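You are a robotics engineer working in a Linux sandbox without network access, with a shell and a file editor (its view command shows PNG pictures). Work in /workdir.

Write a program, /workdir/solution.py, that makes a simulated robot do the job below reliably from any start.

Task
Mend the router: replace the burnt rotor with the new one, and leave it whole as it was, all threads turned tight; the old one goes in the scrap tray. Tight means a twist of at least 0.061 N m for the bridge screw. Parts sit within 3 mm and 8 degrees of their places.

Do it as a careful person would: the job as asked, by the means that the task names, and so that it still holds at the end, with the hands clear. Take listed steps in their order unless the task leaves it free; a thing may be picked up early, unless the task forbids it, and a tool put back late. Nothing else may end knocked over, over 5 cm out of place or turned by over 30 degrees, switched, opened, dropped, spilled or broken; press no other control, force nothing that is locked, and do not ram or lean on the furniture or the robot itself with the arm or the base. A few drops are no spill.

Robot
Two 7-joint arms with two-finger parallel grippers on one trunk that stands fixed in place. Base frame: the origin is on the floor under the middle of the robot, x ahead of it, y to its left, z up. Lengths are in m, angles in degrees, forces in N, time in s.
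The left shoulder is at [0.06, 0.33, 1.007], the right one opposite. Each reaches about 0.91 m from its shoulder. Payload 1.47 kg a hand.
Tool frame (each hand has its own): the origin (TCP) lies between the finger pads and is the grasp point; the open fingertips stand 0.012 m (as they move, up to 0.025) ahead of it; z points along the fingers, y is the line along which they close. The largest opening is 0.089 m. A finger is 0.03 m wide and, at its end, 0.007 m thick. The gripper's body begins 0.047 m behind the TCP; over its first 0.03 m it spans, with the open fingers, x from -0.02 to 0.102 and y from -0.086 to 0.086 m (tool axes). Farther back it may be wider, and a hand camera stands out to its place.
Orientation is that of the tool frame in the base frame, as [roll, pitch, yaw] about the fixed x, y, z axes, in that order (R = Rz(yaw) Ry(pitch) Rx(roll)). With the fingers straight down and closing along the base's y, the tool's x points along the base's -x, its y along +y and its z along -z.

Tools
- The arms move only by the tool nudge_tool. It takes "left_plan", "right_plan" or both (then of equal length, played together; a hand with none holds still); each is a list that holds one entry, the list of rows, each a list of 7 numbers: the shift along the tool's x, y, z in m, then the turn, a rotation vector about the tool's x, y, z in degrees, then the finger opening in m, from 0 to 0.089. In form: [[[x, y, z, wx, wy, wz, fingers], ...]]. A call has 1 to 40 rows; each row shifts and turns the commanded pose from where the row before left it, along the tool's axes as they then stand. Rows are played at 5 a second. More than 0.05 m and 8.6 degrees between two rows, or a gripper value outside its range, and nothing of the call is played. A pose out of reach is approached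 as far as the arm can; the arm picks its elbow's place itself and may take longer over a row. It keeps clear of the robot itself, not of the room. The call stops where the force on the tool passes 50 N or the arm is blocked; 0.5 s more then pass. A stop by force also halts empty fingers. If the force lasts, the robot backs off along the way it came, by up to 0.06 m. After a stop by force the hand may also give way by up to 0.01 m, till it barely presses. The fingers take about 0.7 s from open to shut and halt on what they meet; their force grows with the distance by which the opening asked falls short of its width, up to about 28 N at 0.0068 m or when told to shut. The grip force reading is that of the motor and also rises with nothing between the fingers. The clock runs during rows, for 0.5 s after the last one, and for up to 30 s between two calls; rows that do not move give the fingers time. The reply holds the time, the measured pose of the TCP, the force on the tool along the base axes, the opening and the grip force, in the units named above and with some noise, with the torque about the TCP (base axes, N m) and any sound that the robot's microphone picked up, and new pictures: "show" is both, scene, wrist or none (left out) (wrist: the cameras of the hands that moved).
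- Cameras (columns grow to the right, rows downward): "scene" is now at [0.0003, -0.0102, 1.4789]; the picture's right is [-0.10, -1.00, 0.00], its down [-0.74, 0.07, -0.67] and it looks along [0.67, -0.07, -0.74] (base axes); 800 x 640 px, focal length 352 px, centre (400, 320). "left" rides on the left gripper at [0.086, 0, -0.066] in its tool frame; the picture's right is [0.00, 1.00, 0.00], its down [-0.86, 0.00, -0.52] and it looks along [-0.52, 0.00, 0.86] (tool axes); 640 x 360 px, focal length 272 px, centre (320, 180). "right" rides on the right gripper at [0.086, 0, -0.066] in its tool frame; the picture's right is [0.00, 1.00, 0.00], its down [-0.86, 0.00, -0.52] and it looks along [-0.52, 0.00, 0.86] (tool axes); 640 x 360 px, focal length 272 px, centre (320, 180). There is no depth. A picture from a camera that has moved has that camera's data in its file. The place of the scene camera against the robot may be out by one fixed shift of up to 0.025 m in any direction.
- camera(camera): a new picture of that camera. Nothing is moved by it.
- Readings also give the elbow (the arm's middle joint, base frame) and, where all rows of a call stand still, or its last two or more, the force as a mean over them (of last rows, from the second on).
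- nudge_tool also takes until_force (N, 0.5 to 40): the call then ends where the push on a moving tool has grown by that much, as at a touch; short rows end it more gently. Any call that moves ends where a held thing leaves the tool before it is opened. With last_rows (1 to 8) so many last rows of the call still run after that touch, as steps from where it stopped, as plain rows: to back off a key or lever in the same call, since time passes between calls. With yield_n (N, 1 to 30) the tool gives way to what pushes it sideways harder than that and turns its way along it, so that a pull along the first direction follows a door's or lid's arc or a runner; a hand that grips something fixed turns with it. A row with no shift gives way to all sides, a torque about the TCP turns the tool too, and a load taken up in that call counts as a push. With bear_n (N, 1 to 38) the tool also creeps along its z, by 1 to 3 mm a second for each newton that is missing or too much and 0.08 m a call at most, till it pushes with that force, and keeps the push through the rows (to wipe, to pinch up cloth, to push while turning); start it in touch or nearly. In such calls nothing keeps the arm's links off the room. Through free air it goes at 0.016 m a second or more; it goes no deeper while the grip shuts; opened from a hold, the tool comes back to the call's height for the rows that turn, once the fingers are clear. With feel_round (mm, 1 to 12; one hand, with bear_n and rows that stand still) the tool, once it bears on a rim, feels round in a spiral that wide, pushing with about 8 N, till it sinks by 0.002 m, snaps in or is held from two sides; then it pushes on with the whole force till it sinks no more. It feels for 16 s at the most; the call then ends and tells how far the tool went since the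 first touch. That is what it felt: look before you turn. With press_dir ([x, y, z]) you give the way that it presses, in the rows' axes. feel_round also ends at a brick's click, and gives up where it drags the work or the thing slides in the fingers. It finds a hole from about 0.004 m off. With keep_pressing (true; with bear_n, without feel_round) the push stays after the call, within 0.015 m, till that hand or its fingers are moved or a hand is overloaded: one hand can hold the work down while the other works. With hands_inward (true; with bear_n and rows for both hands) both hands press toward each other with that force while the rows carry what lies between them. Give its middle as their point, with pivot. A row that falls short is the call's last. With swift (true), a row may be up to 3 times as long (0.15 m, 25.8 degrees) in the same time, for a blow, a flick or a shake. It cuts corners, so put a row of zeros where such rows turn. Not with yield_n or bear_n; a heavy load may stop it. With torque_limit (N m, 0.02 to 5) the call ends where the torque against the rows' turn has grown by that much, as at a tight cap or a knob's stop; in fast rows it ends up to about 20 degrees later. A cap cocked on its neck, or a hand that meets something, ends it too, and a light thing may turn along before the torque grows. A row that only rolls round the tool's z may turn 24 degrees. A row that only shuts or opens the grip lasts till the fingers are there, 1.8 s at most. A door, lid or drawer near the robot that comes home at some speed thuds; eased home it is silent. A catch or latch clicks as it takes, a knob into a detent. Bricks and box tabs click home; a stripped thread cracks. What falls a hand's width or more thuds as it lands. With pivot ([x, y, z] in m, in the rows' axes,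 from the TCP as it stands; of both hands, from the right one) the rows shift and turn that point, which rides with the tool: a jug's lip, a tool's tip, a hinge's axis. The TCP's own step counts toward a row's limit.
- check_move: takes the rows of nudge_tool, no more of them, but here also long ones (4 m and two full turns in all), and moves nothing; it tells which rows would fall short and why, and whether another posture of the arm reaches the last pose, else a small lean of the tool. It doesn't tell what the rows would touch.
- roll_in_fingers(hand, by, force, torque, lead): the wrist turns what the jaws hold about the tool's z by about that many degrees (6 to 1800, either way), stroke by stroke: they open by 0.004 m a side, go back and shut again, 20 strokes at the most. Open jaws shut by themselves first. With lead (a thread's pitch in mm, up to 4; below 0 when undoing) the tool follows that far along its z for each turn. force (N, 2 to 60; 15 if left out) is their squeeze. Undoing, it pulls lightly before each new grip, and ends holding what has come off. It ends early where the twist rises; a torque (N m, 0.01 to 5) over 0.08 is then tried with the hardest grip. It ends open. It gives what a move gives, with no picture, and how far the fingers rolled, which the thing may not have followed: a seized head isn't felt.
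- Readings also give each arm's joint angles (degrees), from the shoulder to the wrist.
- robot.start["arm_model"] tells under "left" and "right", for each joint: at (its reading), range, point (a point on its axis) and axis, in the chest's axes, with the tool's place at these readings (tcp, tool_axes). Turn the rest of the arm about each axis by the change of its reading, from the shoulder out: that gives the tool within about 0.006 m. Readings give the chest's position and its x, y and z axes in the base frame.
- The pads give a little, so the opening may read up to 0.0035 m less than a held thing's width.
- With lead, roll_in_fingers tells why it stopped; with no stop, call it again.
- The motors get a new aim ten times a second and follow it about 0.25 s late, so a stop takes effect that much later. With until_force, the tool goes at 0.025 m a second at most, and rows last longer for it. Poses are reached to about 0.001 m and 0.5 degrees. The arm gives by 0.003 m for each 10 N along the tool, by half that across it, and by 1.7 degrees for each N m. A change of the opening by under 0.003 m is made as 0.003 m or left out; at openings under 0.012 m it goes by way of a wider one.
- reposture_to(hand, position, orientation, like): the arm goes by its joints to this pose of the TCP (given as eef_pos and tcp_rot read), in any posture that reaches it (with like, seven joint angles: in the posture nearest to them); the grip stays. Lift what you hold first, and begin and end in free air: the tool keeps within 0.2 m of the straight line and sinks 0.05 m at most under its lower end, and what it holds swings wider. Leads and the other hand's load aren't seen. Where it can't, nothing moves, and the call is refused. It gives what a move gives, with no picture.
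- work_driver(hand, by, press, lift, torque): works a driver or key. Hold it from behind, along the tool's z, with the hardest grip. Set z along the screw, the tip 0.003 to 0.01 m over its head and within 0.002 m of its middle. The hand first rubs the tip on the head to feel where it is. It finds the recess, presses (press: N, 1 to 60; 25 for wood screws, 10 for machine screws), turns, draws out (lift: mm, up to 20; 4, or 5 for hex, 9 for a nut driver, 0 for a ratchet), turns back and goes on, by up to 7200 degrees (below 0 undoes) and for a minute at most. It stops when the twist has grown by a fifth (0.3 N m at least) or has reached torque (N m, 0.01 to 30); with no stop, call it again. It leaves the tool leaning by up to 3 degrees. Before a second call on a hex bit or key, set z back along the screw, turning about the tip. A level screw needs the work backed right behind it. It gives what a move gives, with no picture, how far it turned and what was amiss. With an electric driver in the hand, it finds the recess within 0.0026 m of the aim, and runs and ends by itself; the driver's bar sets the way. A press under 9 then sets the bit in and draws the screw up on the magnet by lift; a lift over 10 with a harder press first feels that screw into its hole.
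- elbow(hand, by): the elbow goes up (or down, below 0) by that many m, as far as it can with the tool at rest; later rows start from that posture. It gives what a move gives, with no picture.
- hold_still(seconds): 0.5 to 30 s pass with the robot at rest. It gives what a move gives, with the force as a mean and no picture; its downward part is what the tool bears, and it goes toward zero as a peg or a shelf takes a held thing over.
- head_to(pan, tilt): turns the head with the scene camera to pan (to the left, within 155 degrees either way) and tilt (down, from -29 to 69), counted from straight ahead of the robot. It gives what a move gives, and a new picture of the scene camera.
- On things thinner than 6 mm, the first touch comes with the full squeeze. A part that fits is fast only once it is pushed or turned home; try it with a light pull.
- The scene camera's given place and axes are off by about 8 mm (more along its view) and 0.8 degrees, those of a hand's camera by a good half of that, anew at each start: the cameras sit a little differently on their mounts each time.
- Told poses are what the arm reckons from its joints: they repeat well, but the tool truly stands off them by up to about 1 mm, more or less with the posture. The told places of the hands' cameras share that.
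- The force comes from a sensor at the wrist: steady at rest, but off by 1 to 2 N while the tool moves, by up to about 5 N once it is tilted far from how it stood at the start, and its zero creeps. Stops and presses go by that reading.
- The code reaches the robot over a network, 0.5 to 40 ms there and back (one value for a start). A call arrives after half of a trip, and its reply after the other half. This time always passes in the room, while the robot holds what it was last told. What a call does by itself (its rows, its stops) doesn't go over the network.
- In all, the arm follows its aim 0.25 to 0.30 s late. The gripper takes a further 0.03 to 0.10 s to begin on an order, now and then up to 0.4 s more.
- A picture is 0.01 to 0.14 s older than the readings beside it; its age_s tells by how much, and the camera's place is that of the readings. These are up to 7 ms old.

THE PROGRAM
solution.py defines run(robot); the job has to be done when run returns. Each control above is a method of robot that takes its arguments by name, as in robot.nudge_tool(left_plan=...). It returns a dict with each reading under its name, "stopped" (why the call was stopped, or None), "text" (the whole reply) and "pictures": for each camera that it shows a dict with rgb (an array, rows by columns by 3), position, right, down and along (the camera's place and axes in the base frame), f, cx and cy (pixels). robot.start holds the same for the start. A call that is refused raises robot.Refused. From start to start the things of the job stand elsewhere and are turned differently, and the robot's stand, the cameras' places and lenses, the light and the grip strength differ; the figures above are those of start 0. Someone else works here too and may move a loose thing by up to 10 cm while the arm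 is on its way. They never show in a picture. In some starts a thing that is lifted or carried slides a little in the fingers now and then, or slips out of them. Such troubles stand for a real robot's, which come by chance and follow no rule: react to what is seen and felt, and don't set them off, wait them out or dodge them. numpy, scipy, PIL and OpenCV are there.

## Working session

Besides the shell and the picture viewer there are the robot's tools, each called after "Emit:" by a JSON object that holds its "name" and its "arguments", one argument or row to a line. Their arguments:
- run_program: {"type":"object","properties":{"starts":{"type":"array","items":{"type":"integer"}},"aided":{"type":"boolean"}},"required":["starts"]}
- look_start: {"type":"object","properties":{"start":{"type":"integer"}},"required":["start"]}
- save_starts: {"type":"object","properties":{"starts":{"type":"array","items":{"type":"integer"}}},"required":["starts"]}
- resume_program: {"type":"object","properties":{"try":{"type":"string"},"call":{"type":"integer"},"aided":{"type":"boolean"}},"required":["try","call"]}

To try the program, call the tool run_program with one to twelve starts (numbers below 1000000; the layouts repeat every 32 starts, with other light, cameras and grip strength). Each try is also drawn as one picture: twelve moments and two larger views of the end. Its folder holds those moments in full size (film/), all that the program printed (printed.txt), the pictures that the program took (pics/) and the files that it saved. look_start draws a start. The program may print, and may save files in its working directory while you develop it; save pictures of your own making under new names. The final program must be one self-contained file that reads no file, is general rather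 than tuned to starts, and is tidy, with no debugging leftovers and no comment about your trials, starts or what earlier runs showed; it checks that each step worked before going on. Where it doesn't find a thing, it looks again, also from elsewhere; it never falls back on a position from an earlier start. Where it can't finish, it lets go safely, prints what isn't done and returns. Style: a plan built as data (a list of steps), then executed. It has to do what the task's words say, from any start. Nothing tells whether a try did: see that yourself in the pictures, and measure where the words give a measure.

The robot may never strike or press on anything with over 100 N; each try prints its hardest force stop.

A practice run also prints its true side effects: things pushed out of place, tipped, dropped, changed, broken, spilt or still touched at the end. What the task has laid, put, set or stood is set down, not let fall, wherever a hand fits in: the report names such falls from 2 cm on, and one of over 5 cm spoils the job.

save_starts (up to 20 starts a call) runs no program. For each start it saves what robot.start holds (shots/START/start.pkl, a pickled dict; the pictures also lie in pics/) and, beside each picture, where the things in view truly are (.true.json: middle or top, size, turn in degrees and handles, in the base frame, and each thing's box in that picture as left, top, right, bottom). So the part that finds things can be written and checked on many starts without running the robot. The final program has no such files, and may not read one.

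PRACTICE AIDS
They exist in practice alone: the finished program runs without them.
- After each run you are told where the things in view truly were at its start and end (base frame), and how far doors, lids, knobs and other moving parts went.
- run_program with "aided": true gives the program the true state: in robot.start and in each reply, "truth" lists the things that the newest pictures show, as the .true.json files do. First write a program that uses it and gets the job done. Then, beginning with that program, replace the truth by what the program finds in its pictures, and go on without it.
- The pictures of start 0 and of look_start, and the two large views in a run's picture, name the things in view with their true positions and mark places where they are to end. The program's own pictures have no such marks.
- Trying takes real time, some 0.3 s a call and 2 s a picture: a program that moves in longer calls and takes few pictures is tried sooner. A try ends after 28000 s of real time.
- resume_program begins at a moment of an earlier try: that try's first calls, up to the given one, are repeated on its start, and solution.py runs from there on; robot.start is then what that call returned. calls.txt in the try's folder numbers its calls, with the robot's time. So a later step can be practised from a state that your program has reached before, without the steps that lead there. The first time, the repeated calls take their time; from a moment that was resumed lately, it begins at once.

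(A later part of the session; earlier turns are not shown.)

```bash
cd /workdir; ls; cat lib.py; cat mk.sh; ls runs
```

```text
cal.py
e1.py
e10.py
e11.py
e12.py
e13.py
e14.py
e2.py
e3.py
e4.py
e5.py
e6.py
e7.py
e8.py
e9.py
lib.py
mk.sh
mont.py
ov.py
pics
runs
shots
solution.py
start0
t.py
v
x8R.npy
import numpy as np, cv2, pickle
from scipy.spatial.transform import Rotation as Rot
np.set_printoptions(precision=4, suppress=True, linewidth=160)
def down(yaw=0.0, lean=0.0):
    """yaw 0: camera on the robot's side. lean>0: fingers point away from camera side"""
    return Rot.from_euler('z',yaw,degrees=True)*Rot.from_euler('xyz',[180,0,180],degrees=True)*Rot.from_euler('y',-lean,degrees=True)
def tip(g): return np.interp(g,[0,.012,.025,.04,.055,.07,.089],[.0245,.0252,.025,.024,.0222,.0187,.012])
class Arm:
    def __init__(s, robot, side, st):
        s.r=robot; s.side=side; s.st=st; s.quiet=False
        s.sync(); s.open=st['last'][side+'_opening'] if st['last'][side+'_grip_force']<3 else 0
    def sync(s):
        s.p=s.pos.copy(); s.R=s.rot
    @property
    def pos(s): return np.array(s.st['last'][s.side+'_eef_pos'])
    @property
    def rot(s): return Rot.from_euler('xyz',s.st['last'][s.side+'_tcp_rot'],degrees=True)
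    def get(s,k): return np.array(s.st['last'].get(s.side+'_'+k))
    def rows(s,p,R,g,step=0.04,astep=8.0,n=None):
        d=p-s.p; w=(s.R.inv()*R).as_rotvec(degrees=True)
        n=n or max(1,int(np.ceil(max(np.linalg.norm(d)/step,np.linalg.norm(w)/astep))))
        out=[]
        q=s.p.copy(); p0=s.p.copy()
        for i in range(n):
            Ri=s.R*Rot.from_rotvec(w*i/n,degrees=True)
            v=np.round(Ri.inv().apply(p0+d*(i+1)/n-q),4); q=q+Ri.apply(v)
            out.append([float(x) for x in (*v,*(w/n),g)])
        s.p=q; s.R=R
        return out
    def play(s,rows,**kw):
        rep=s.r.nudge_tool(**{s.side+'_plan':[rows]},**kw); s.st['last']=rep; return rep
    def say(s,tag=''):
        rep=s.st['last']
        if not s.quiet: print(tag,s.side[0],s.pos,'e',np.round((s.pos-s.p)*1e3,1),np.round((s.rot*s.R.inv()).as_rotvec(degrees=True),1),'F',s.get('force'),'T',s.get('torque'),'g',s.get('opening'),s.get('grip_force'),'J7',s.get('joint angles')[6],rep.get('heard',''),(rep['stopped'] or '')[:150])
    def go(s,p=None,R=None,g=None,step=0.04,astep=8.0,still=0,tag='',**kw):
        p=s.p if p is None else np.array(p,float); R=s.R if R is None else R
        if g is not None: s.open=g
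        rows=s.rows(p,R,min(s.open,0.089),step,astep)+[[0,0,0,0,0,0,min(s.open,.089)]]*still
        while rows:
            rep=s.play(rows[:40],**kw); rows=rows[40:]
            if rep['stopped']: break
        s.say(tag)
        if rep['stopped'] or 'bear_n' in kw or 'yield_n' in kw: s.sync()
        return rep
    def fine(s,p,R,n=2):
        for i in range(n):
            if np.linalg.norm(s.pos-p)<0.00025 and (s.rot*R.inv()).magnitude()<0.004: break
            s.go(s.p+(p-s.pos),R*s.rot.inv()*s.R,still=2,tag='fine')
    def snap(s,name,cam=None):
        cam=cam or s.side
        rep=s.r.camera(camera=cam); pic=dict(rep['pictures'][cam]); s.st['last']=rep if s.side+'_eef_pos' in rep else s.st['last']
        pic['tcp']=s.pos; pic['rot']=s.get('tcp_rot'); pic['truth']=rep.get('truth'); pic['opening']=s.get('opening')
        pickle.dump(pic,open(name+'.pkl','wb')); cv2.imwrite(name+'.png',pic['rgb'][...,::-1])
        return pic
    def look(s,target,dist,yaw=0,lean=0,g=None):
        R=down(yaw,lean)
        along=R.apply([-0.517,0,0.856])
        cam=np.array(target)-along*dist
        return s.go(cam-R.apply([0.086,0,-0.066]),R,g,still=2)
def setup(robot):
    st={'last':robot.start}
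    return Arm(robot,'left',st),Arm(robot,'right',st),st
def tr(st,name):
    return [(t['centre'],t['yaw'],t['tilt']) for t in st['last'].get('truth',[]) if t['name']==name]
def path(s,way):
    """way: list of (p,R,g) one row each"""
    rows=[]
    for p,R,g in way:
        rows+=s.rows(np.array(p),R,g,n=1)
    return rows
#!/bin/bash
cat lib.py $1 > solution.py
003_start8
004_start8
005_start8
006_start8
007_start8
008_start8
009_start8
010_start8
011_start8
012_start8
013_start8
014_start8
015_start8
016_start8
017_start8
018_start8
019_start8
```

```bash
cd /workdir; cat cal.py; cat ov.py; cat mont.py; ls e*.py; cat $(ls -t e*.py | head -1)
```

```text
import numpy as np, cv2, pickle, glob, sys, itertools
from scipy.spatial.transform import Rotation as Rot
from scipy.optimize import least_squares
np.set_printoptions(precision=4, suppress=True, linewidth=160)
def load(f): 
    p=pickle.load(open(f,'rb')); p['name']=f; return p
def pose(p,x):
    R=np.array([p['right'],p['down'],p['along']]).T
    U,_,Vt=np.linalg.svd(R); R=U@Vt
    return R@Rot.from_rotvec(x[3:6]).as_matrix(), p['position']+R@x[:3]
def rays(p,x,uv):
    R,t=pose(p,x); f=p['f']*(1+(x[6] if len(x)>6 else 0)); k=x[7] if len(x)>7 else 0
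    c=np.array([p['cx'],p['cy']])+(x[8:10] if len(x)>8 else -0.5)
    n=(np.atleast_2d(uv)-c)/f
    n=n*(1+k*(n**2).sum(1))[:,None]
    d=np.c_[n,np.ones(len(n))]@R.T
    return t,d/np.linalg.norm(d,axis=1)[:,None]
def proj(p,x,P):
    R,t=pose(p,x); q=(np.atleast_2d(P)-t)@R; f=p['f']*(1+(x[6] if len(x)>6 else 0))
    return q[:,:2]/q[:,2:]*f+np.array([p['cx'],p['cy']])+(x[8:10] if len(x)>8 else -0.5)
def tri(obs,x):
    A=np.zeros((3,3)); b=np.zeros(3)
    for p,uv in obs:
        t,d=rays(p,x,np.array(uv,float)); M=np.eye(3)-np.outer(d[0],d[0]); A+=M; b+=M@t
    P=np.linalg.solve(A,b)
    return P,[float(np.round(np.linalg.norm(proj(p,x,P)[0]-uv),1)) for p,uv in obs]
def calib(pics,n=6,verbose=True):
    sift=cv2.SIFT_create(1500,contrastThreshold=0.015,enable_precise_upscale=True); F=[]
    for p in pics:
        g=cv2.cvtColor(p['rgb'],cv2.COLOR_RGB2GRAY); k,d=sift.detectAndCompute(g,None); F.append((np.array([a.pt for a in k]),d))
    bf=cv2.BFMatcher(); pairs=[]
    def epi(x,i,j,a,b):
        t1,d1=rays(pics[i],x,a); t2,d2=rays(pics[j],x,b); B=t2-t1
        n1=np.cross(B,d1); n2=np.cross(B,d2)
        e=(n1*d2).sum(1)
        return e/np.sqrt((n1**2).sum(1)+(n2**2).sum(1))*272
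    for i,j in itertools.combinations(range(len(pics)),2):
        if np.linalg.norm(pics[i]['position']-pics[j]['position'])<0.02: continue
        m=[a for a,b in bf.knnMatch(F[i][1],F[j][1],k=2) if a.distance<0.65*b.distance]
        if len(m)<8: continue
        a=F[i][0][[q.queryIdx for q in m]]; b=F[j][0][[q.trainIdx for q in m]]
        ok=(np.abs(epi(np.zeros(6),i,j,a,b))<10)&(np.linalg.norm(a-b,axis=1)>6)
        if ok.sum()>=8: pairs.append((i,j,a[ok][:80],b[ok][:80]))
    fun=lambda x:np.concatenate([epi(x,*q) for q in pairs])
    x=np.zeros(n)
    for s in (2,0.5): r=least_squares(fun,x,loss='cauchy',f_scale=s,x_scale='jac'); x=r.x
    if verbose: print(len(pairs),len(r.fun),'x mm',x[:3]*1e3,'deg',np.degrees(x[3:6]),x[6:],'med',np.median(np.abs(r.fun)))
    return x
if __name__=='__main__':
    pics=[load(f) for f in sorted(glob.glob('runs/004_start8/*.pkl')+glob.glob('runs/006_start8/*.pkl')+glob.glob('runs/003_start8/sheet*.pkl')+['runs/003_start8/rack.pkl','runs/003_start8/router.pkl'])]
    for p in pics[:6]:
        R=Rot.from_euler('xyz',p['rot'],degrees=True); print(R.inv().apply(p['position']-p['tcp']),R.inv().apply(p['along']),R.inv().apply(p['right']))
    x=calib(pics); np.save('x8R.npy',x); calib(pics,8); calib(pics,10)
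from cal import *
def circle(c,r,n=60):
    a=np.linspace(0,2*np.pi,n); return np.c_[c[0]+r*np.cos(a),c[1]+r*np.sin(a),np.full(n,c[2])]
def view(p,crop,sc,lines=(),x=None,grid=True,gamma=1.0):
    x0,y0,x1,y1=crop
    im=cv2.resize(p['rgb'][y0:y1,x0:x1,::-1],None,fx=sc,fy=sc,interpolation=cv2.INTER_CUBIC)
    if gamma!=1: im=(255*(im/255.)**gamma).astype(np.uint8)
    for L in lines:
        uv=(proj(p,x,L)-[x0,y0]+0.5)*sc-0.5
        cv2.polylines(im,[(uv*16).astype(np.int32)],False,(255,0,255),1,cv2.LINE_AA,4)
    if grid:
        s=10 if sc>=4 else 20 if sc>=2 else 50
        for u in range((x0+s-1)//s*s,x1,s):
            X=int((u-x0+.5)*sc); cv2.line(im,(X,0),(X,6),(0,255,255)); cv2.putText(im,str(u),(X-10,16),0,0.33,(0,255,255))
            for v in range((y0+s-1)//s*s,y1,s): cv2.circle(im,(X,int((v-y0+.5)*sc)),1,(0,255,255),-1)
        for v in range((y0+s-1)//s*s,y1,s):
            Y=int((v-y0+.5)*sc); cv2.line(im,(0,Y),(6,Y),(0,255,255)); cv2.putText(im,str(v),(8,Y+4),0,0.33,(0,255,255))
    return im
def sheet(ims,cols,out='v/a.jpg'):
    h=max(i.shape[0] for i in ims); w=max(i.shape[1] for i in ims)
    M=np.zeros((h*((len(ims)+cols-1)//cols),w*cols,3),np.uint8)
    for k,im in enumerate(ims): M[k//cols*h:k//cols*h+im.shape[0],k%cols*w:k%cols*w+im.shape[1]]=im
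    cv2.imwrite(out,M,[cv2.IMWRITE_JPEG_QUALITY,92])
def onplane(p,x,uv,z):
    t,d=rays(p,x,np.array(uv,float)); return t+d*((z-t[2])/d[:,2])[:,None]
def ortho(p,x,c,z,half,res,yaw=9):
    n=int(2*half/res); g=(np.arange(n)+.5)*res-half
    A,B=np.meshgrid(-g,-g)  # up = +x', left=+y'
    R=Rot.from_euler('z',yaw,degrees=True)
    P=R.apply(np.c_[B.ravel(),A.ravel(),np.zeros(n*n)])+[c[0],c[1],z]
    uv=proj(p,x,P).reshape(n,n,2).astype(np.float32)
    return cv2.remap(p['rgb'][...,::-1],uv[...,0],uv[...,1],cv2.INTER_CUBIC)
import sys,cv2,numpy as np
# mont.py out cols scale files...
out,cols,sc=sys.argv[1],int(sys.argv[2]),float(sys.argv[3]); ims=[]
for f in sys.argv[4:]:
    crop=None
    if '@' in f: f,c=f.split('@'); crop=[int(x) for x in c.split(',')]
    im=cv2.imread(f)
    if crop: im=im[crop[1]:crop[3],crop[0]:crop[2]]
    im=cv2.resize(im,None,fx=sc,fy=sc,interpolation=cv2.INTER_CUBIC if sc>1 else cv2.INTER_AREA)
    cv2.putText(im,'/'.join(f.split('/')[-2:]),(3,12),0,0.4,(0,255,255),1); ims.append(im)
h=max(i.shape[0] for i in ims); w=max(i.shape[1] for i in ims)
M=np.zeros((h*((len(ims)+cols-1)//cols),w*cols,3),np.uint8)
for k,im in enumerate(ims): M[k//cols*h:k//cols*h+im.shape[0],k%cols*w:k%cols*w+im.shape[1]]=im
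cv2.imwrite(out,M)
e1.py
e10.py
e11.py
e12.py
e13.py
e14.py
e2.py
e3.py
e4.py
e5.py
e6.py
e7.py
e8.py
e9.py
def run(robot):
    L,R,st=setup(robot)
    c=np.array([0.5487,0.094,0])
    def mean(n=4):
        T=[];F=[]
        for i in range(n):
            st['last']=robot.hold_still(seconds=0.5); T.append(L.get('torque')); F.append(L.get('force'))
        F=np.mean(F,0);T=np.mean(T,0); r=L.pos-s; 
        return np.round(F,1),round(T[2]+r[0]*F[1]-r[1]*F[0],3)
    for sg in (-1,1):
        s=c+Rot.from_euler('z',9,degrees=True).apply([0,0.023*sg,0])
        def pose(a,z,off=0.010*sg):
            Rr=down(99+a); return s+[0,0,z]-Rr.apply([off,0,0]),Rr
        L.go(*pose(30,0.91),g=0.014,still=2); L.fine(*pose(30,0.91))
        z=0.8857
        L.go(*pose(30,z),step=0.003); print(mean())
        L.quiet=True
        if sg<0:
            L.go(g=0,still=3)
            for a in range(25,-35,-5):
                L.go(*pose(a,z)); print(a,mean(),L.get('opening'),tr(st,'bridge screw')[-1])
            L.go(g=0.013,still=2); L.go(*pose(0,z)); L.go(*pose(30,z))
        for n in (12,12,7,7,3,3,3,3):
            way=[(*pose(30,z),0)]+[(*pose(30-60*(i+1)/n,z),0) for i in range(n)]
            L.play(path(L,way),swift=True); print(n,L.get('opening'),L.get('force'),[t[1] for t in tr(st,'bridge screw')])
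            way=[(*pose(-30,z),0.013)]+[(*pose(a,z),0.013) for a in (-10,10,30,30)]
            L.play(path(L,way),swift=True)
        L.go(L.p+[0,0,0.025])
```

View /workdir/start0/pics/000_scene.png

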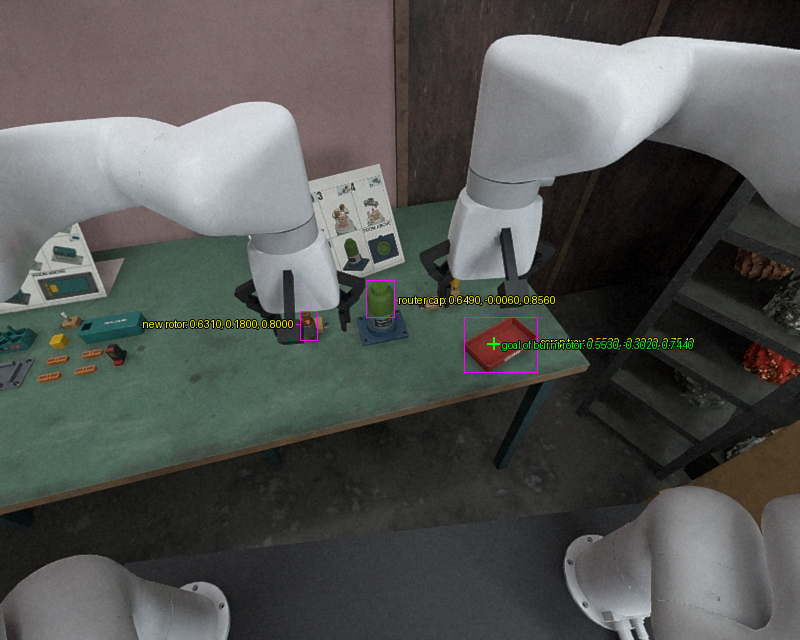

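```bash
cd /workdir; ls runs/019_start8 runs/018_start8 runs/018_start8/pics | head -80; cat runs/019_start8/printed.txt | cut -c1-250; cat e13.py; ls shots/3 shots/3/pics; cat shots/3/pics/*scene*.true.json | head -100
```

```text
runs/018_start8:
a.pkl
a.png
b.pkl
b.png
c.pkl
c.png
calls.txt
film
film.png
pics
printed.txt
solution.py

runs/018_start8/pics:
183_left.json
183_left.png
212_left.json
212_left.png
237_left.json
237_left.png

runs/019_start8:
calls.txt
film
film.png
printed.txt
solution.py
 l [0.5581 0.063  0.9082] e [-0.5 -0.5 -1.8] [0.2 0.4 0.1] F [-0.2  0.1 -0.1] T [-0.01 -0.02 -0.01] g 0.0141 0.0 J7 -32.1  
fine l [0.559  0.0642 0.9102] e [-0.1  0.2 -1.6] [-0.   0.2  0.2] F [-0.2  0.   0.1] T [ 0.01 -0.03  0.  ] g 0.0141 0.1 J7 -32.3  
fine l [0.558  0.0634 0.9103] e [-0.7  0.1 -1.3] [-0.3  0.   0.3] F [-0.1 -0.1  0.1] T [ 0.04 -0.01 -0.01] g 0.0141 0.2 J7 -32.2  
 l [0.5579 0.0641 0.8849] e [-0.7  0.6 -0.8] [0.2 0.3 0.1] F [-0.8  1.3  2.3] T [0.05 0.   0.01] g 0.0141 0.1 J7 -32.7  
(array([-0.8,  1.3,  2.6]), np.float64(0.011))
25 (array([-0.7, -0.2,  2.9]), np.float64(0.016)) 0.0072 ([0.552, 0.071, 0.854], -84.0, 0)
20 (array([-0.4,  0.3,  3.2]), np.float64(0.028)) 0.0072 ([0.552, 0.071, 0.854], -88.0, 0)
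15 (array([ 1.1, -0.8,  2.6]), np.float64(0.027)) 0.0072 ([0.552, 0.071, 0.854], -91.0, 0)
10 (array([ 0. , -0.3,  4.2]), np.float64(0.042)) 0.0076 ([0.552, 0.071, 0.854], -94.0, 0)
5 (array([ 0.8, -0.1,  3.9]), np.float64(0.045)) 0.0076 ([0.552, 0.071, 0.854], -94.0, 0)
0 (array([-0.2,  0.1,  4.1]), np.float64(0.033)) 0.008 ([0.552, 0.071, 0.854], -95.0, 0)
-5 (array([0.8, 0.2, 3.1]), np.float64(0.022)) 0.008 ([0.552, 0.071, 0.854], -95.0, 0)
-10 (array([ 1.3, -0.2,  2.9]), np.float64(0.004)) 0.008 ([0.552, 0.071, 0.854], -95.0, 0)
-15 (array([ 1.5, -0. ,  2.8]), np.float64(-0.006)) 0.0084 ([0.552, 0.071, 0.854], -95.0, 0)
-20 (array([2. , 0.1, 2.6]), np.float64(-0.014)) 0.008 ([0.552, 0.071, 0.854], -95.0, 0)
-25 (array([1.6, 0.5, 2.8]), np.float64(-0.013)) 0.008 ([0.552, 0.071, 0.854], -95.0, 0)
-30 (array([2.8, 0. , 2.3]), np.float64(-0.02)) 0.008 ([0.552, 0.071, 0.854], -94.0, 0)
12 0.008 [2.5 0.2 2.2] [-81.0, -95.0]
12 0.008 [ 2.4 -0.4  2.5] [-81.0, -95.0]
7 0.008 [ 2.4 -0.7  1.9] [-81.0, -96.0]
7 0.008 [ 2.  -1.1  2.3] [-81.0, -96.0]
3 0.008 [ 2.2 -0.1  2.7] [-81.0, -96.0]
3 0.008 [2.6 0.2 2.4] [-81.0, -96.0]
3 0.008 [ 2.5 -0.1  3.1] [-81.0, -97.0]
3 0.008 [ 2.6 -0.1  2.7] [-81.0, -97.0]
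(array([ 0.5, -1.3,  2.4]), np.float64(-0.008))
12 0.008 [1.2 1.2 3.3] [-94.0, -97.0]
12 0.008 [2.2 0.2 2.7] [-95.0, -97.0]
7 0.008 [1.4 0.6 3.1] [-95.0, -97.0]
7 0.008 [1.8 0.1 3.1] [-96.0, -97.0]
3 0.008 [1.9 0.  3.3] [-96.0, -97.0]
3 0.008 [ 2.4 -0.7  2.7] [-96.0, -97.0]
3 0.008 [1.2 0.3 3.3] [-97.0, -97.0]
3 0.008 [ 2.4 -0.1  2.9] [-97.0, -96.0]
def run(robot):
    L,R,st=setup(robot)
    c=np.array([0.5490,0.094,0])
    B=np.array([0.4405,0.1097,0]); G=np.array([0.44,0.02,0])
    def trial(name,z0,z1,offs,step=0.003):
        for d in offs:
            p=c+[d[0]*1e-3,d[1]*1e-3,0]; Rr=down(99+(d[2] if len(d)>2 else 0))
            L.quiet=True; L.go(p+[0,0,z0],Rr,step=0.01); L.fine(p+[0,0,z0],Rr,1); L.quiet=False
            L.go(L.p*[1,1,0]+[0,0,z1],step=step,until_force=3,tag=f'{name} {d}'); print('    ',tr(st,name))
        L.quiet=True
    trial('burnt rotor',0.935,0.857,[(0,2),(2,0),(0,-3.5),(3.5,0),(0,0)],0.005)
    L.go(g=0.04,still=3); L.go(c+[0,0,0.91],still=2); print('REL',tr(st,'burnt rotor'))
    L.go(G+[0,0,0.91],g=0.072); L.go(G+[0,0,0.7735]); L.fine(G+[0,0,0.7735],down(99)); L.go(g=0,still=4)
    L.go(G+[0,0,0.91]); L.go(c+[0,0,0.91]); L.snap('a')
    trial('brush ring',0.89,0.852,[(0,1.5),(1.5,0),(0,-3),(3,0),(0,0,4),(0,0)])
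    L.go(g=0.072,still=3); L.go(c+[0,0,0.91],still=2); print('REL',tr(st,'brush ring'))
    L.go(B+[0,0,0.91],g=0.04); L.go(B+[0,0,0.7785]); L.fine(B+[0,0,0.7785],down(99)); L.go(g=0,still=4)
    L.go(B+[0,0,0.92]); L.go(c+[0,0,0.92]); L.snap('b')
    trial('bearing bridge',0.908,0.883,[(0,1),(1,0),(0,-2),(-2,0),(0,0,3),(0,0,-5),(0,0)],0.002)
    L.go(g=0.04,still=3); L.go(c+[0,0,0.91],still=2); print('REL',tr(st,'bearing bridge'),tr(st,'bridge screw')); L.snap('c')
shots/3:
pics
start.pkl

shots/3/pics:
000_left.json
000_left.png
000_left.true.json
000_right.json
000_right.png
000_right.true.json
000_scene.json
000_scene.png
000_scene.true.json
{"time_s": 0.0, "things": [{"name": "new rotor", "centre": [0.762, 0.309, 0.8], "size": [0.035, 0.035, 0.12], "yaw": -72.0, "tilt": 0, "foot_top_z": [0.74, 0.86], "box": [309, 285, 321, 304]}, {"name": "router cap", "centre": [0.699, 0.144, 0.856], "size": [0.066, 0.066, 0.076], "yaw": -81.0, "tilt": 0, "foot_top_z": [0.818, 0.894], "box": [348, 278, 372, 309]}, {"name": "scrap tray inside", "top": [0.576, -0.153, 0.744], "size": [0.16, 0.08], "yaw": -77.0}]}
```

```bash
cd /workdir; ls runs/*/*.png | grep -v film | tr '\n' ' '; python3 mont.py v/a.png 3 0.8 runs/018_start8/a.png runs/018_start8/b.png runs/018_start8/c.png $(ls runs/017_start8/*.png | grep -v film | head -6)
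```

```text
runs/003_start8/block.png runs/003_start8/rack.png runs/003_start8/rotor.png runs/003_start8/rotor2.png runs/003_start8/router.png runs/003_start8/sheet.png runs/003_start8/sheet1.png runs/003_start8/sheet2.png runs/004_start8/cap0.png runs/004_start8/cap1.png runs/004_start8/cap2.png runs/004_start8/cap3.png runs/004_start8/sheet1.png runs/004_start8/sheet2.png runs/005_start8/a.png runs/006_start8/cap.png runs/006_start8/in0.png runs/006_start8/in1.png runs/006_start8/in2.png runs/006_start8/in3.png runs/006_start8/in4.png runs/006_start8/in5.png runs/006_start8/in6.png runs/006_start8/in7.png runs/006_start8/in8.png runs/006_start8/in9.png runs/006_start8/lifted.png runs/006_start8/top.png runs/007_start8/cap.png runs/007_start8/cap2.png runs/007_start8/g0.png runs/007_start8/g12.png runs/007_start8/g25.png runs/007_start8/g40.png runs/007_start8/g55.png runs/007_start8/g70.png runs/007_start8/g89.png runs/007_start8/in0.png runs/007_start8/in1.png runs/007_start8/in2.png runs/007_start8/in3.png runs/007_start8/in4.png runs/007_start8/in5.png runs/007_start8/in6.png runs/007_start8/in7.png runs/007_start8/in8.png runs/007_start8/in9.png runs/007_start8/lifted.png runs/007_start8/top.png runs/008_start8/a.png runs/009_start8/k0.png runs/009_start8/k1.png runs/011_start8/a.png runs/011_start8/d0.png runs/011_start8/d1.png runs/011_start8/d2.png runs/011_start8/d3.png runs/011_start8/d4.png runs/011_start8/w0.png runs/011_start8/w1.png runs/011_start8/w2.png runs/012_start8/s0.png runs/012_start8/s1.png runs/012_start8/s2.png runs/012_start8/s3.png runs/012_start8/s4.png runs/012_start8/s5.png runs/015_start8/a.png runs/016_start8/a.png runs/016_start8/b.png runs/016_start8/c.png runs/016_start8/d.png runs/017_start8/a.png runs/017_start8/b.png runs/017_start8/c.png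 runs/017_start8/d.png runs/017_start8/e.png runs/017_start8/f.png runs/017_start8/g.png runs/017_start8/h.png runs/017_start8/i.png runs/018_start8/a.png runs/018_start8/b.png runs/018_start8/c.png 
```

View /workdir/v/a.png

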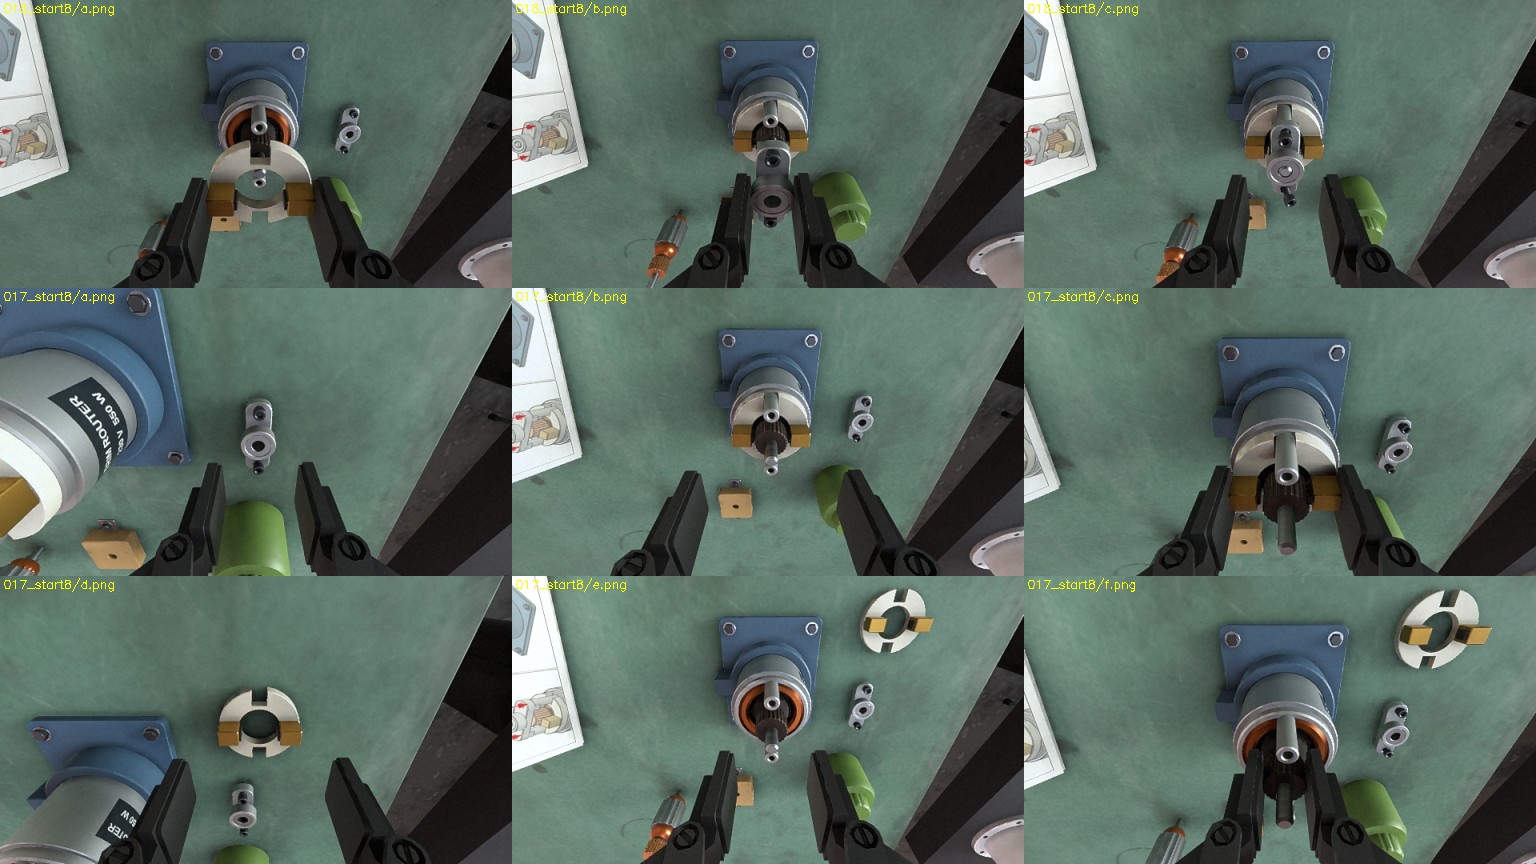

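View /workdir/runs/018_start8/film.png

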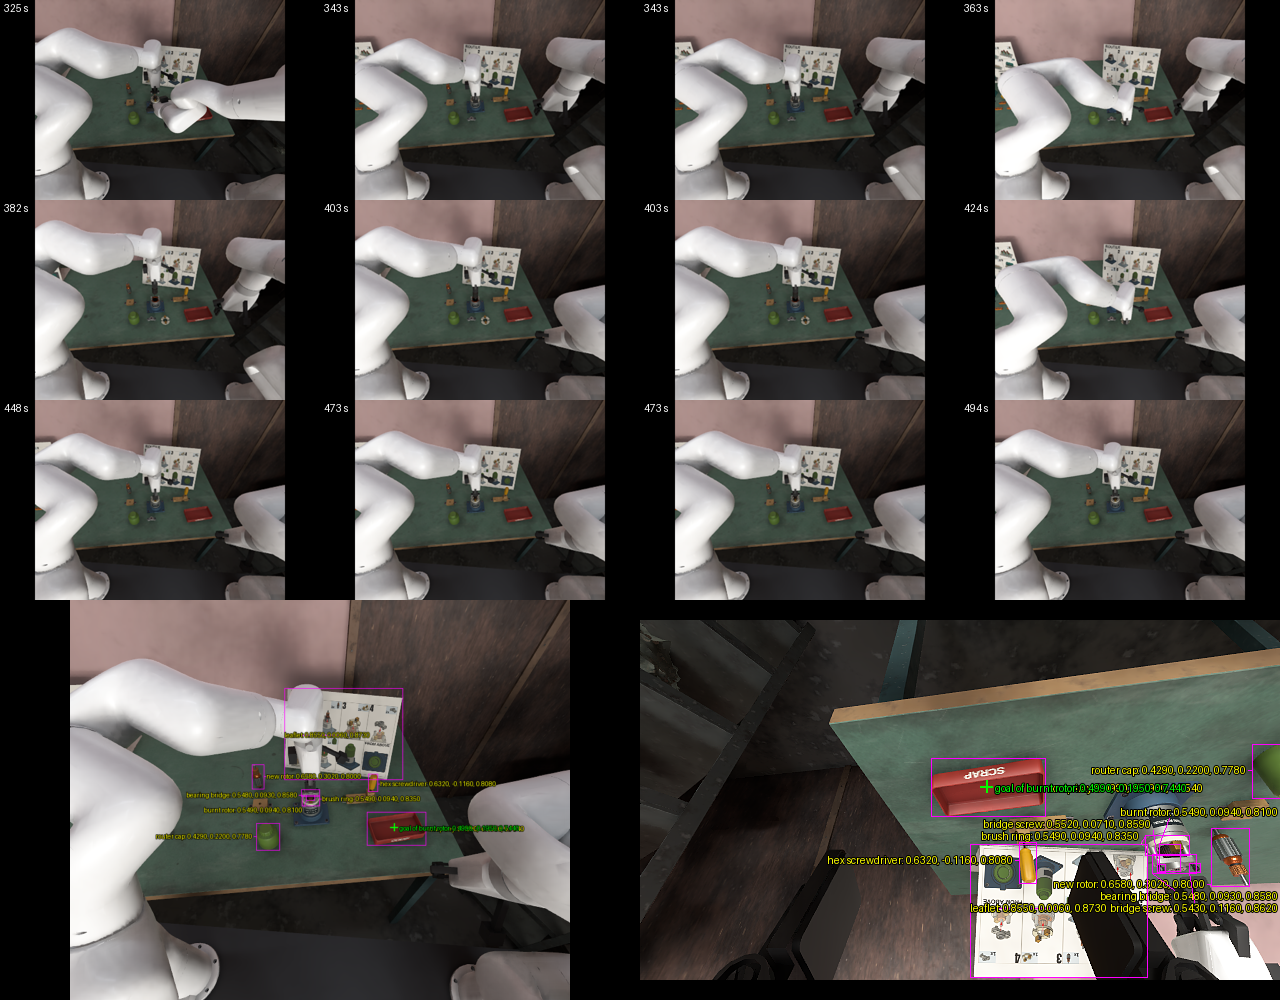

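```bash
cd /workdir; python3 mont.py v/a.png 2 1.2 runs/004_start8/sheet1.png runs/004_start8/sheet2.png runs/003_start8/rack.png runs/003_start8/block.png runs/003_start8/rotor.png runs/003_start8/rotor2.png; cat runs/018_start8/printed.txt | cut -c1-220 | tail -50
```

```text
burnt rotor (0, 2) l [0.5484 0.0953 0.9301] e [-0.1 -0.9 73.1] [-0.2 -0.1 -0.2] F [ 0.1 -0.2 -3.4] T [ 0.02  0.   -0.01] g 0.0228 19.9 J7 -62.9  stopped in row 3 (left hand): the force on the tool changed by as much as w
     [([0.548, 0.097, 0.883], -81.0, 2)]
burnt rotor (2, 0) l [0.5506 0.0935 0.9002] e [ 0.1  0.5 43.2] [0.1 0.4 0.3] F [-0.8 -0.2 -2.5] T [-0.02  0.04 -0.02] g 0.0228 20.0 J7 -63.3  stopped in row 9 (left hand): the force on the tool changed by as much as was 
     [([0.55, 0.094, 0.854], -80.0, 1)]
burnt rotor (0, -3.5) l [0.5485 0.0905 0.9304] e [-0.1  0.3 73.4] [-0.2 -0.3  0. ] F [ 0.3 -0.2 -2.5] T [ 0.04 -0.04 -0.02] g 0.0228 19.9 J7 -62.0  stopped in row 3 (left hand): the force on the tool changed by as much a
     [([0.549, 0.091, 0.884], -81.0, 0)]
burnt rotor (3.5, 0) l [0.553  0.0938 0.9026] e [ 0.2 -0.1 45.6] [ 0.3 -0.2 -0.1] F [-0.2 -0.1 -2.6] T [ 0.   -0.03 -0.01] g 0.0228 19.7 J7 -63.4  stopped in row 9 (left hand): the force on the tool changed by as much as
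     [([0.553, 0.094, 0.856], -81.0, 1)]
burnt rotor (0, 0) l [0.5487 0.0939 0.8565] e [-0.2  0.3 -0.5] [-0.3  0.2 -0. ] F [-0.3 -0.2 -3.1] T [ 0.04 -0.06 -0.01] g 0.0228 20.0 J7 -64.3  
     [([0.549, 0.094, 0.81], -81.0, 0)]
REL [([0.549, 0.094, 0.81], -81.0, 0)]
brush ring (0, 1.5) l [0.5482 0.0955 0.8858] e [-0.3  0.4 33.8] [ 0.1  0.1 -0. ] F [ 0.  -0.1  0.9] T [ 0.02 -0.03 -0.02] g 0.0559 19.9 J7 -63.2  stopped in row 3 (left hand): the force on the tool changed by as much as 
     [([0.548, 0.096, 0.863], -81.0, 1)]
brush ring (1.5, 0) l [0.551  0.0942 0.886 ] e [ 0.5 -0.4 34. ] [-0.4  0.   0. ] F [-0.1  0.1  0.4] T [ 0.   -0.05  0.  ] g 0.0559 20.2 J7 -64.0  stopped in row 3 (left hand): the force on the tool changed by as much as 
     [([0.551, 0.094, 0.863], -81.0, 0)]
brush ring (0, -3) l [0.55   0.0911 0.8861] e [ 0.5  0.1 34.1] [0.1 0.1 0. ] F [-0.3 -0.1  0.7] T [ 0.04 -0.01 -0.01] g 0.0559 19.9 J7 -63.3  stopped in row 4 (left hand): the force on the tool changed by as much as was 
     [([0.55, 0.091, 0.863], -81.0, 1)]
brush ring (3, 0) l [0.5522 0.0931 0.886 ] e [-0.3 -0.3 34. ] [ 0.2 -0.4  0. ] F [ 0.2 -0.3  0.4] T [ 0.07  0.   -0.02] g 0.0559 19.9 J7 -63.5  stopped in row 4 (left hand): the force on the tool changed by as much as wa
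     [([0.552, 0.093, 0.863], -81.0, 0)]
brush ring (0, 0, 4) l [0.55   0.0938 0.8858] e [ 0.1 -0.3 33.8] [-0.   0.6 -0.2] F [ 0.1 -0.4  0.7] T [ 0.06 -0.01 -0.02] g 0.0559 19.6 J7 -59.9  stopped in row 4 (left hand): the force on the tool changed by as much as
     [([0.55, 0.094, 0.863], -77.0, 1)]
brush ring (0, 0) l [0.5499 0.094  0.8857] e [ 0.4  0.5 33.7] [ 0.2 -0.1 -0.1] F [-0.6 -0.1  0.4] T [ 0.04  0.   -0.01] g 0.0559 19.4 J7 -63.3  stopped in row 4 (left hand): the force on the tool changed by as much as wa
     [([0.55, 0.094, 0.863], -81.0, 0)]
REL [([0.548, 0.094, 0.835], -81.0, 0)]
bearing bridge (0, 1) l [0.5494 0.096  0.9029] e [-0.5  0.8 19.9] [-0.3 -0.4  0.1] F [-0.2  0.  -0.3] T [ 0.   -0.03 -0.02] g 0.0239 19.9 J7 -63.6  stopped in row 5 (left hand): the force on the tool changed by as much a
     [([0.55, 0.095, 0.876], -82.0, 1)]
bearing bridge (1, 0) l [0.5499 0.094  0.8898] e [-0.4 -1.7  6.8] [0.3 0.2 0.1] F [-0.8  0.1  0.6] T [ 0.03 -0.04 -0.02] g 0.0239 19.6 J7 -63.3  stopped in row 12 (left hand): the force on the tool changed by as much as 
     [([0.55, 0.093, 0.863], -82.0, 1)]
bearing bridge (0, -2) l [0.5493 0.0925 0.9008] e [ 0.2  1.3 17.8] [-0.2  0.1 -0.4] F [-0.7  0.4 -0.3] T [ 0.01 -0.04 -0.01] g 0.0239 19.8 J7 -62.9  stopped in row 6 (left hand): the force on the tool changed by as much 
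     [([0.549, 0.092, 0.874], -82.0, 1)]
bearing bridge (-2, 0) l [0.5478 0.0942 0.885 ] e [ 0.6 -0.6  2. ] [ 0.1 -0.3  0.4] F [0.9 0.4 1.1] T [ 0.03 -0.1   0.03] g 0.0239 19.8 J7 -62.6  stopped in row 13 (left hand): the force on the tool changed by as much as
     [([0.548, 0.094, 0.858], -82.0, 0)]
bearing bridge (0, 0, 3) l [0.5496 0.0944 0.9031] e [-0.6 -0.1 20.1] [ 0.2  0.  -0. ] F [-0.8  0.1  0.3] T [-0.01 -0.02 -0.02] g 0.0239 19.8 J7 -58.9  stopped in row 5 (left hand): the force on the tool changed by as muc
     [([0.55, 0.094, 0.874], -81.0, 9)]
bearing bridge (0, 0, -5) l [0.5486 0.0938 0.8951] e [-0.1 -0.1 12.1] [-0.4  0.1 -0.2] F [-0.3  0.  -0.3] T [ 0.   -0.03 -0.01] g 0.0239 19.9 J7 -67.5  stopped in row 9 (left hand): the force on the tool changed by as mu
     [([0.549, 0.093, 0.866], -89.0, 7)]
bearing bridge (0, 0) l [0.5477 0.095  0.8901] e [-0.5  0.5  7.1] [ 0.4 -0.   0.1] F [-0.5 -0.4  0.4] T [0.03 0.01 0.01] g 0.0239 19.7 J7 -62.5  stopped in row 12 (left hand): the force on the tool changed by as much as 
     [([0.548, 0.094, 0.861], -84.0, 5)]
REL [([0.548, 0.093, 0.858], -81.0, 0)] [([0.543, 0.116, 0.862], 163.0, 16), ([0.552, 0.071, 0.859], 149.0, 0)]
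```

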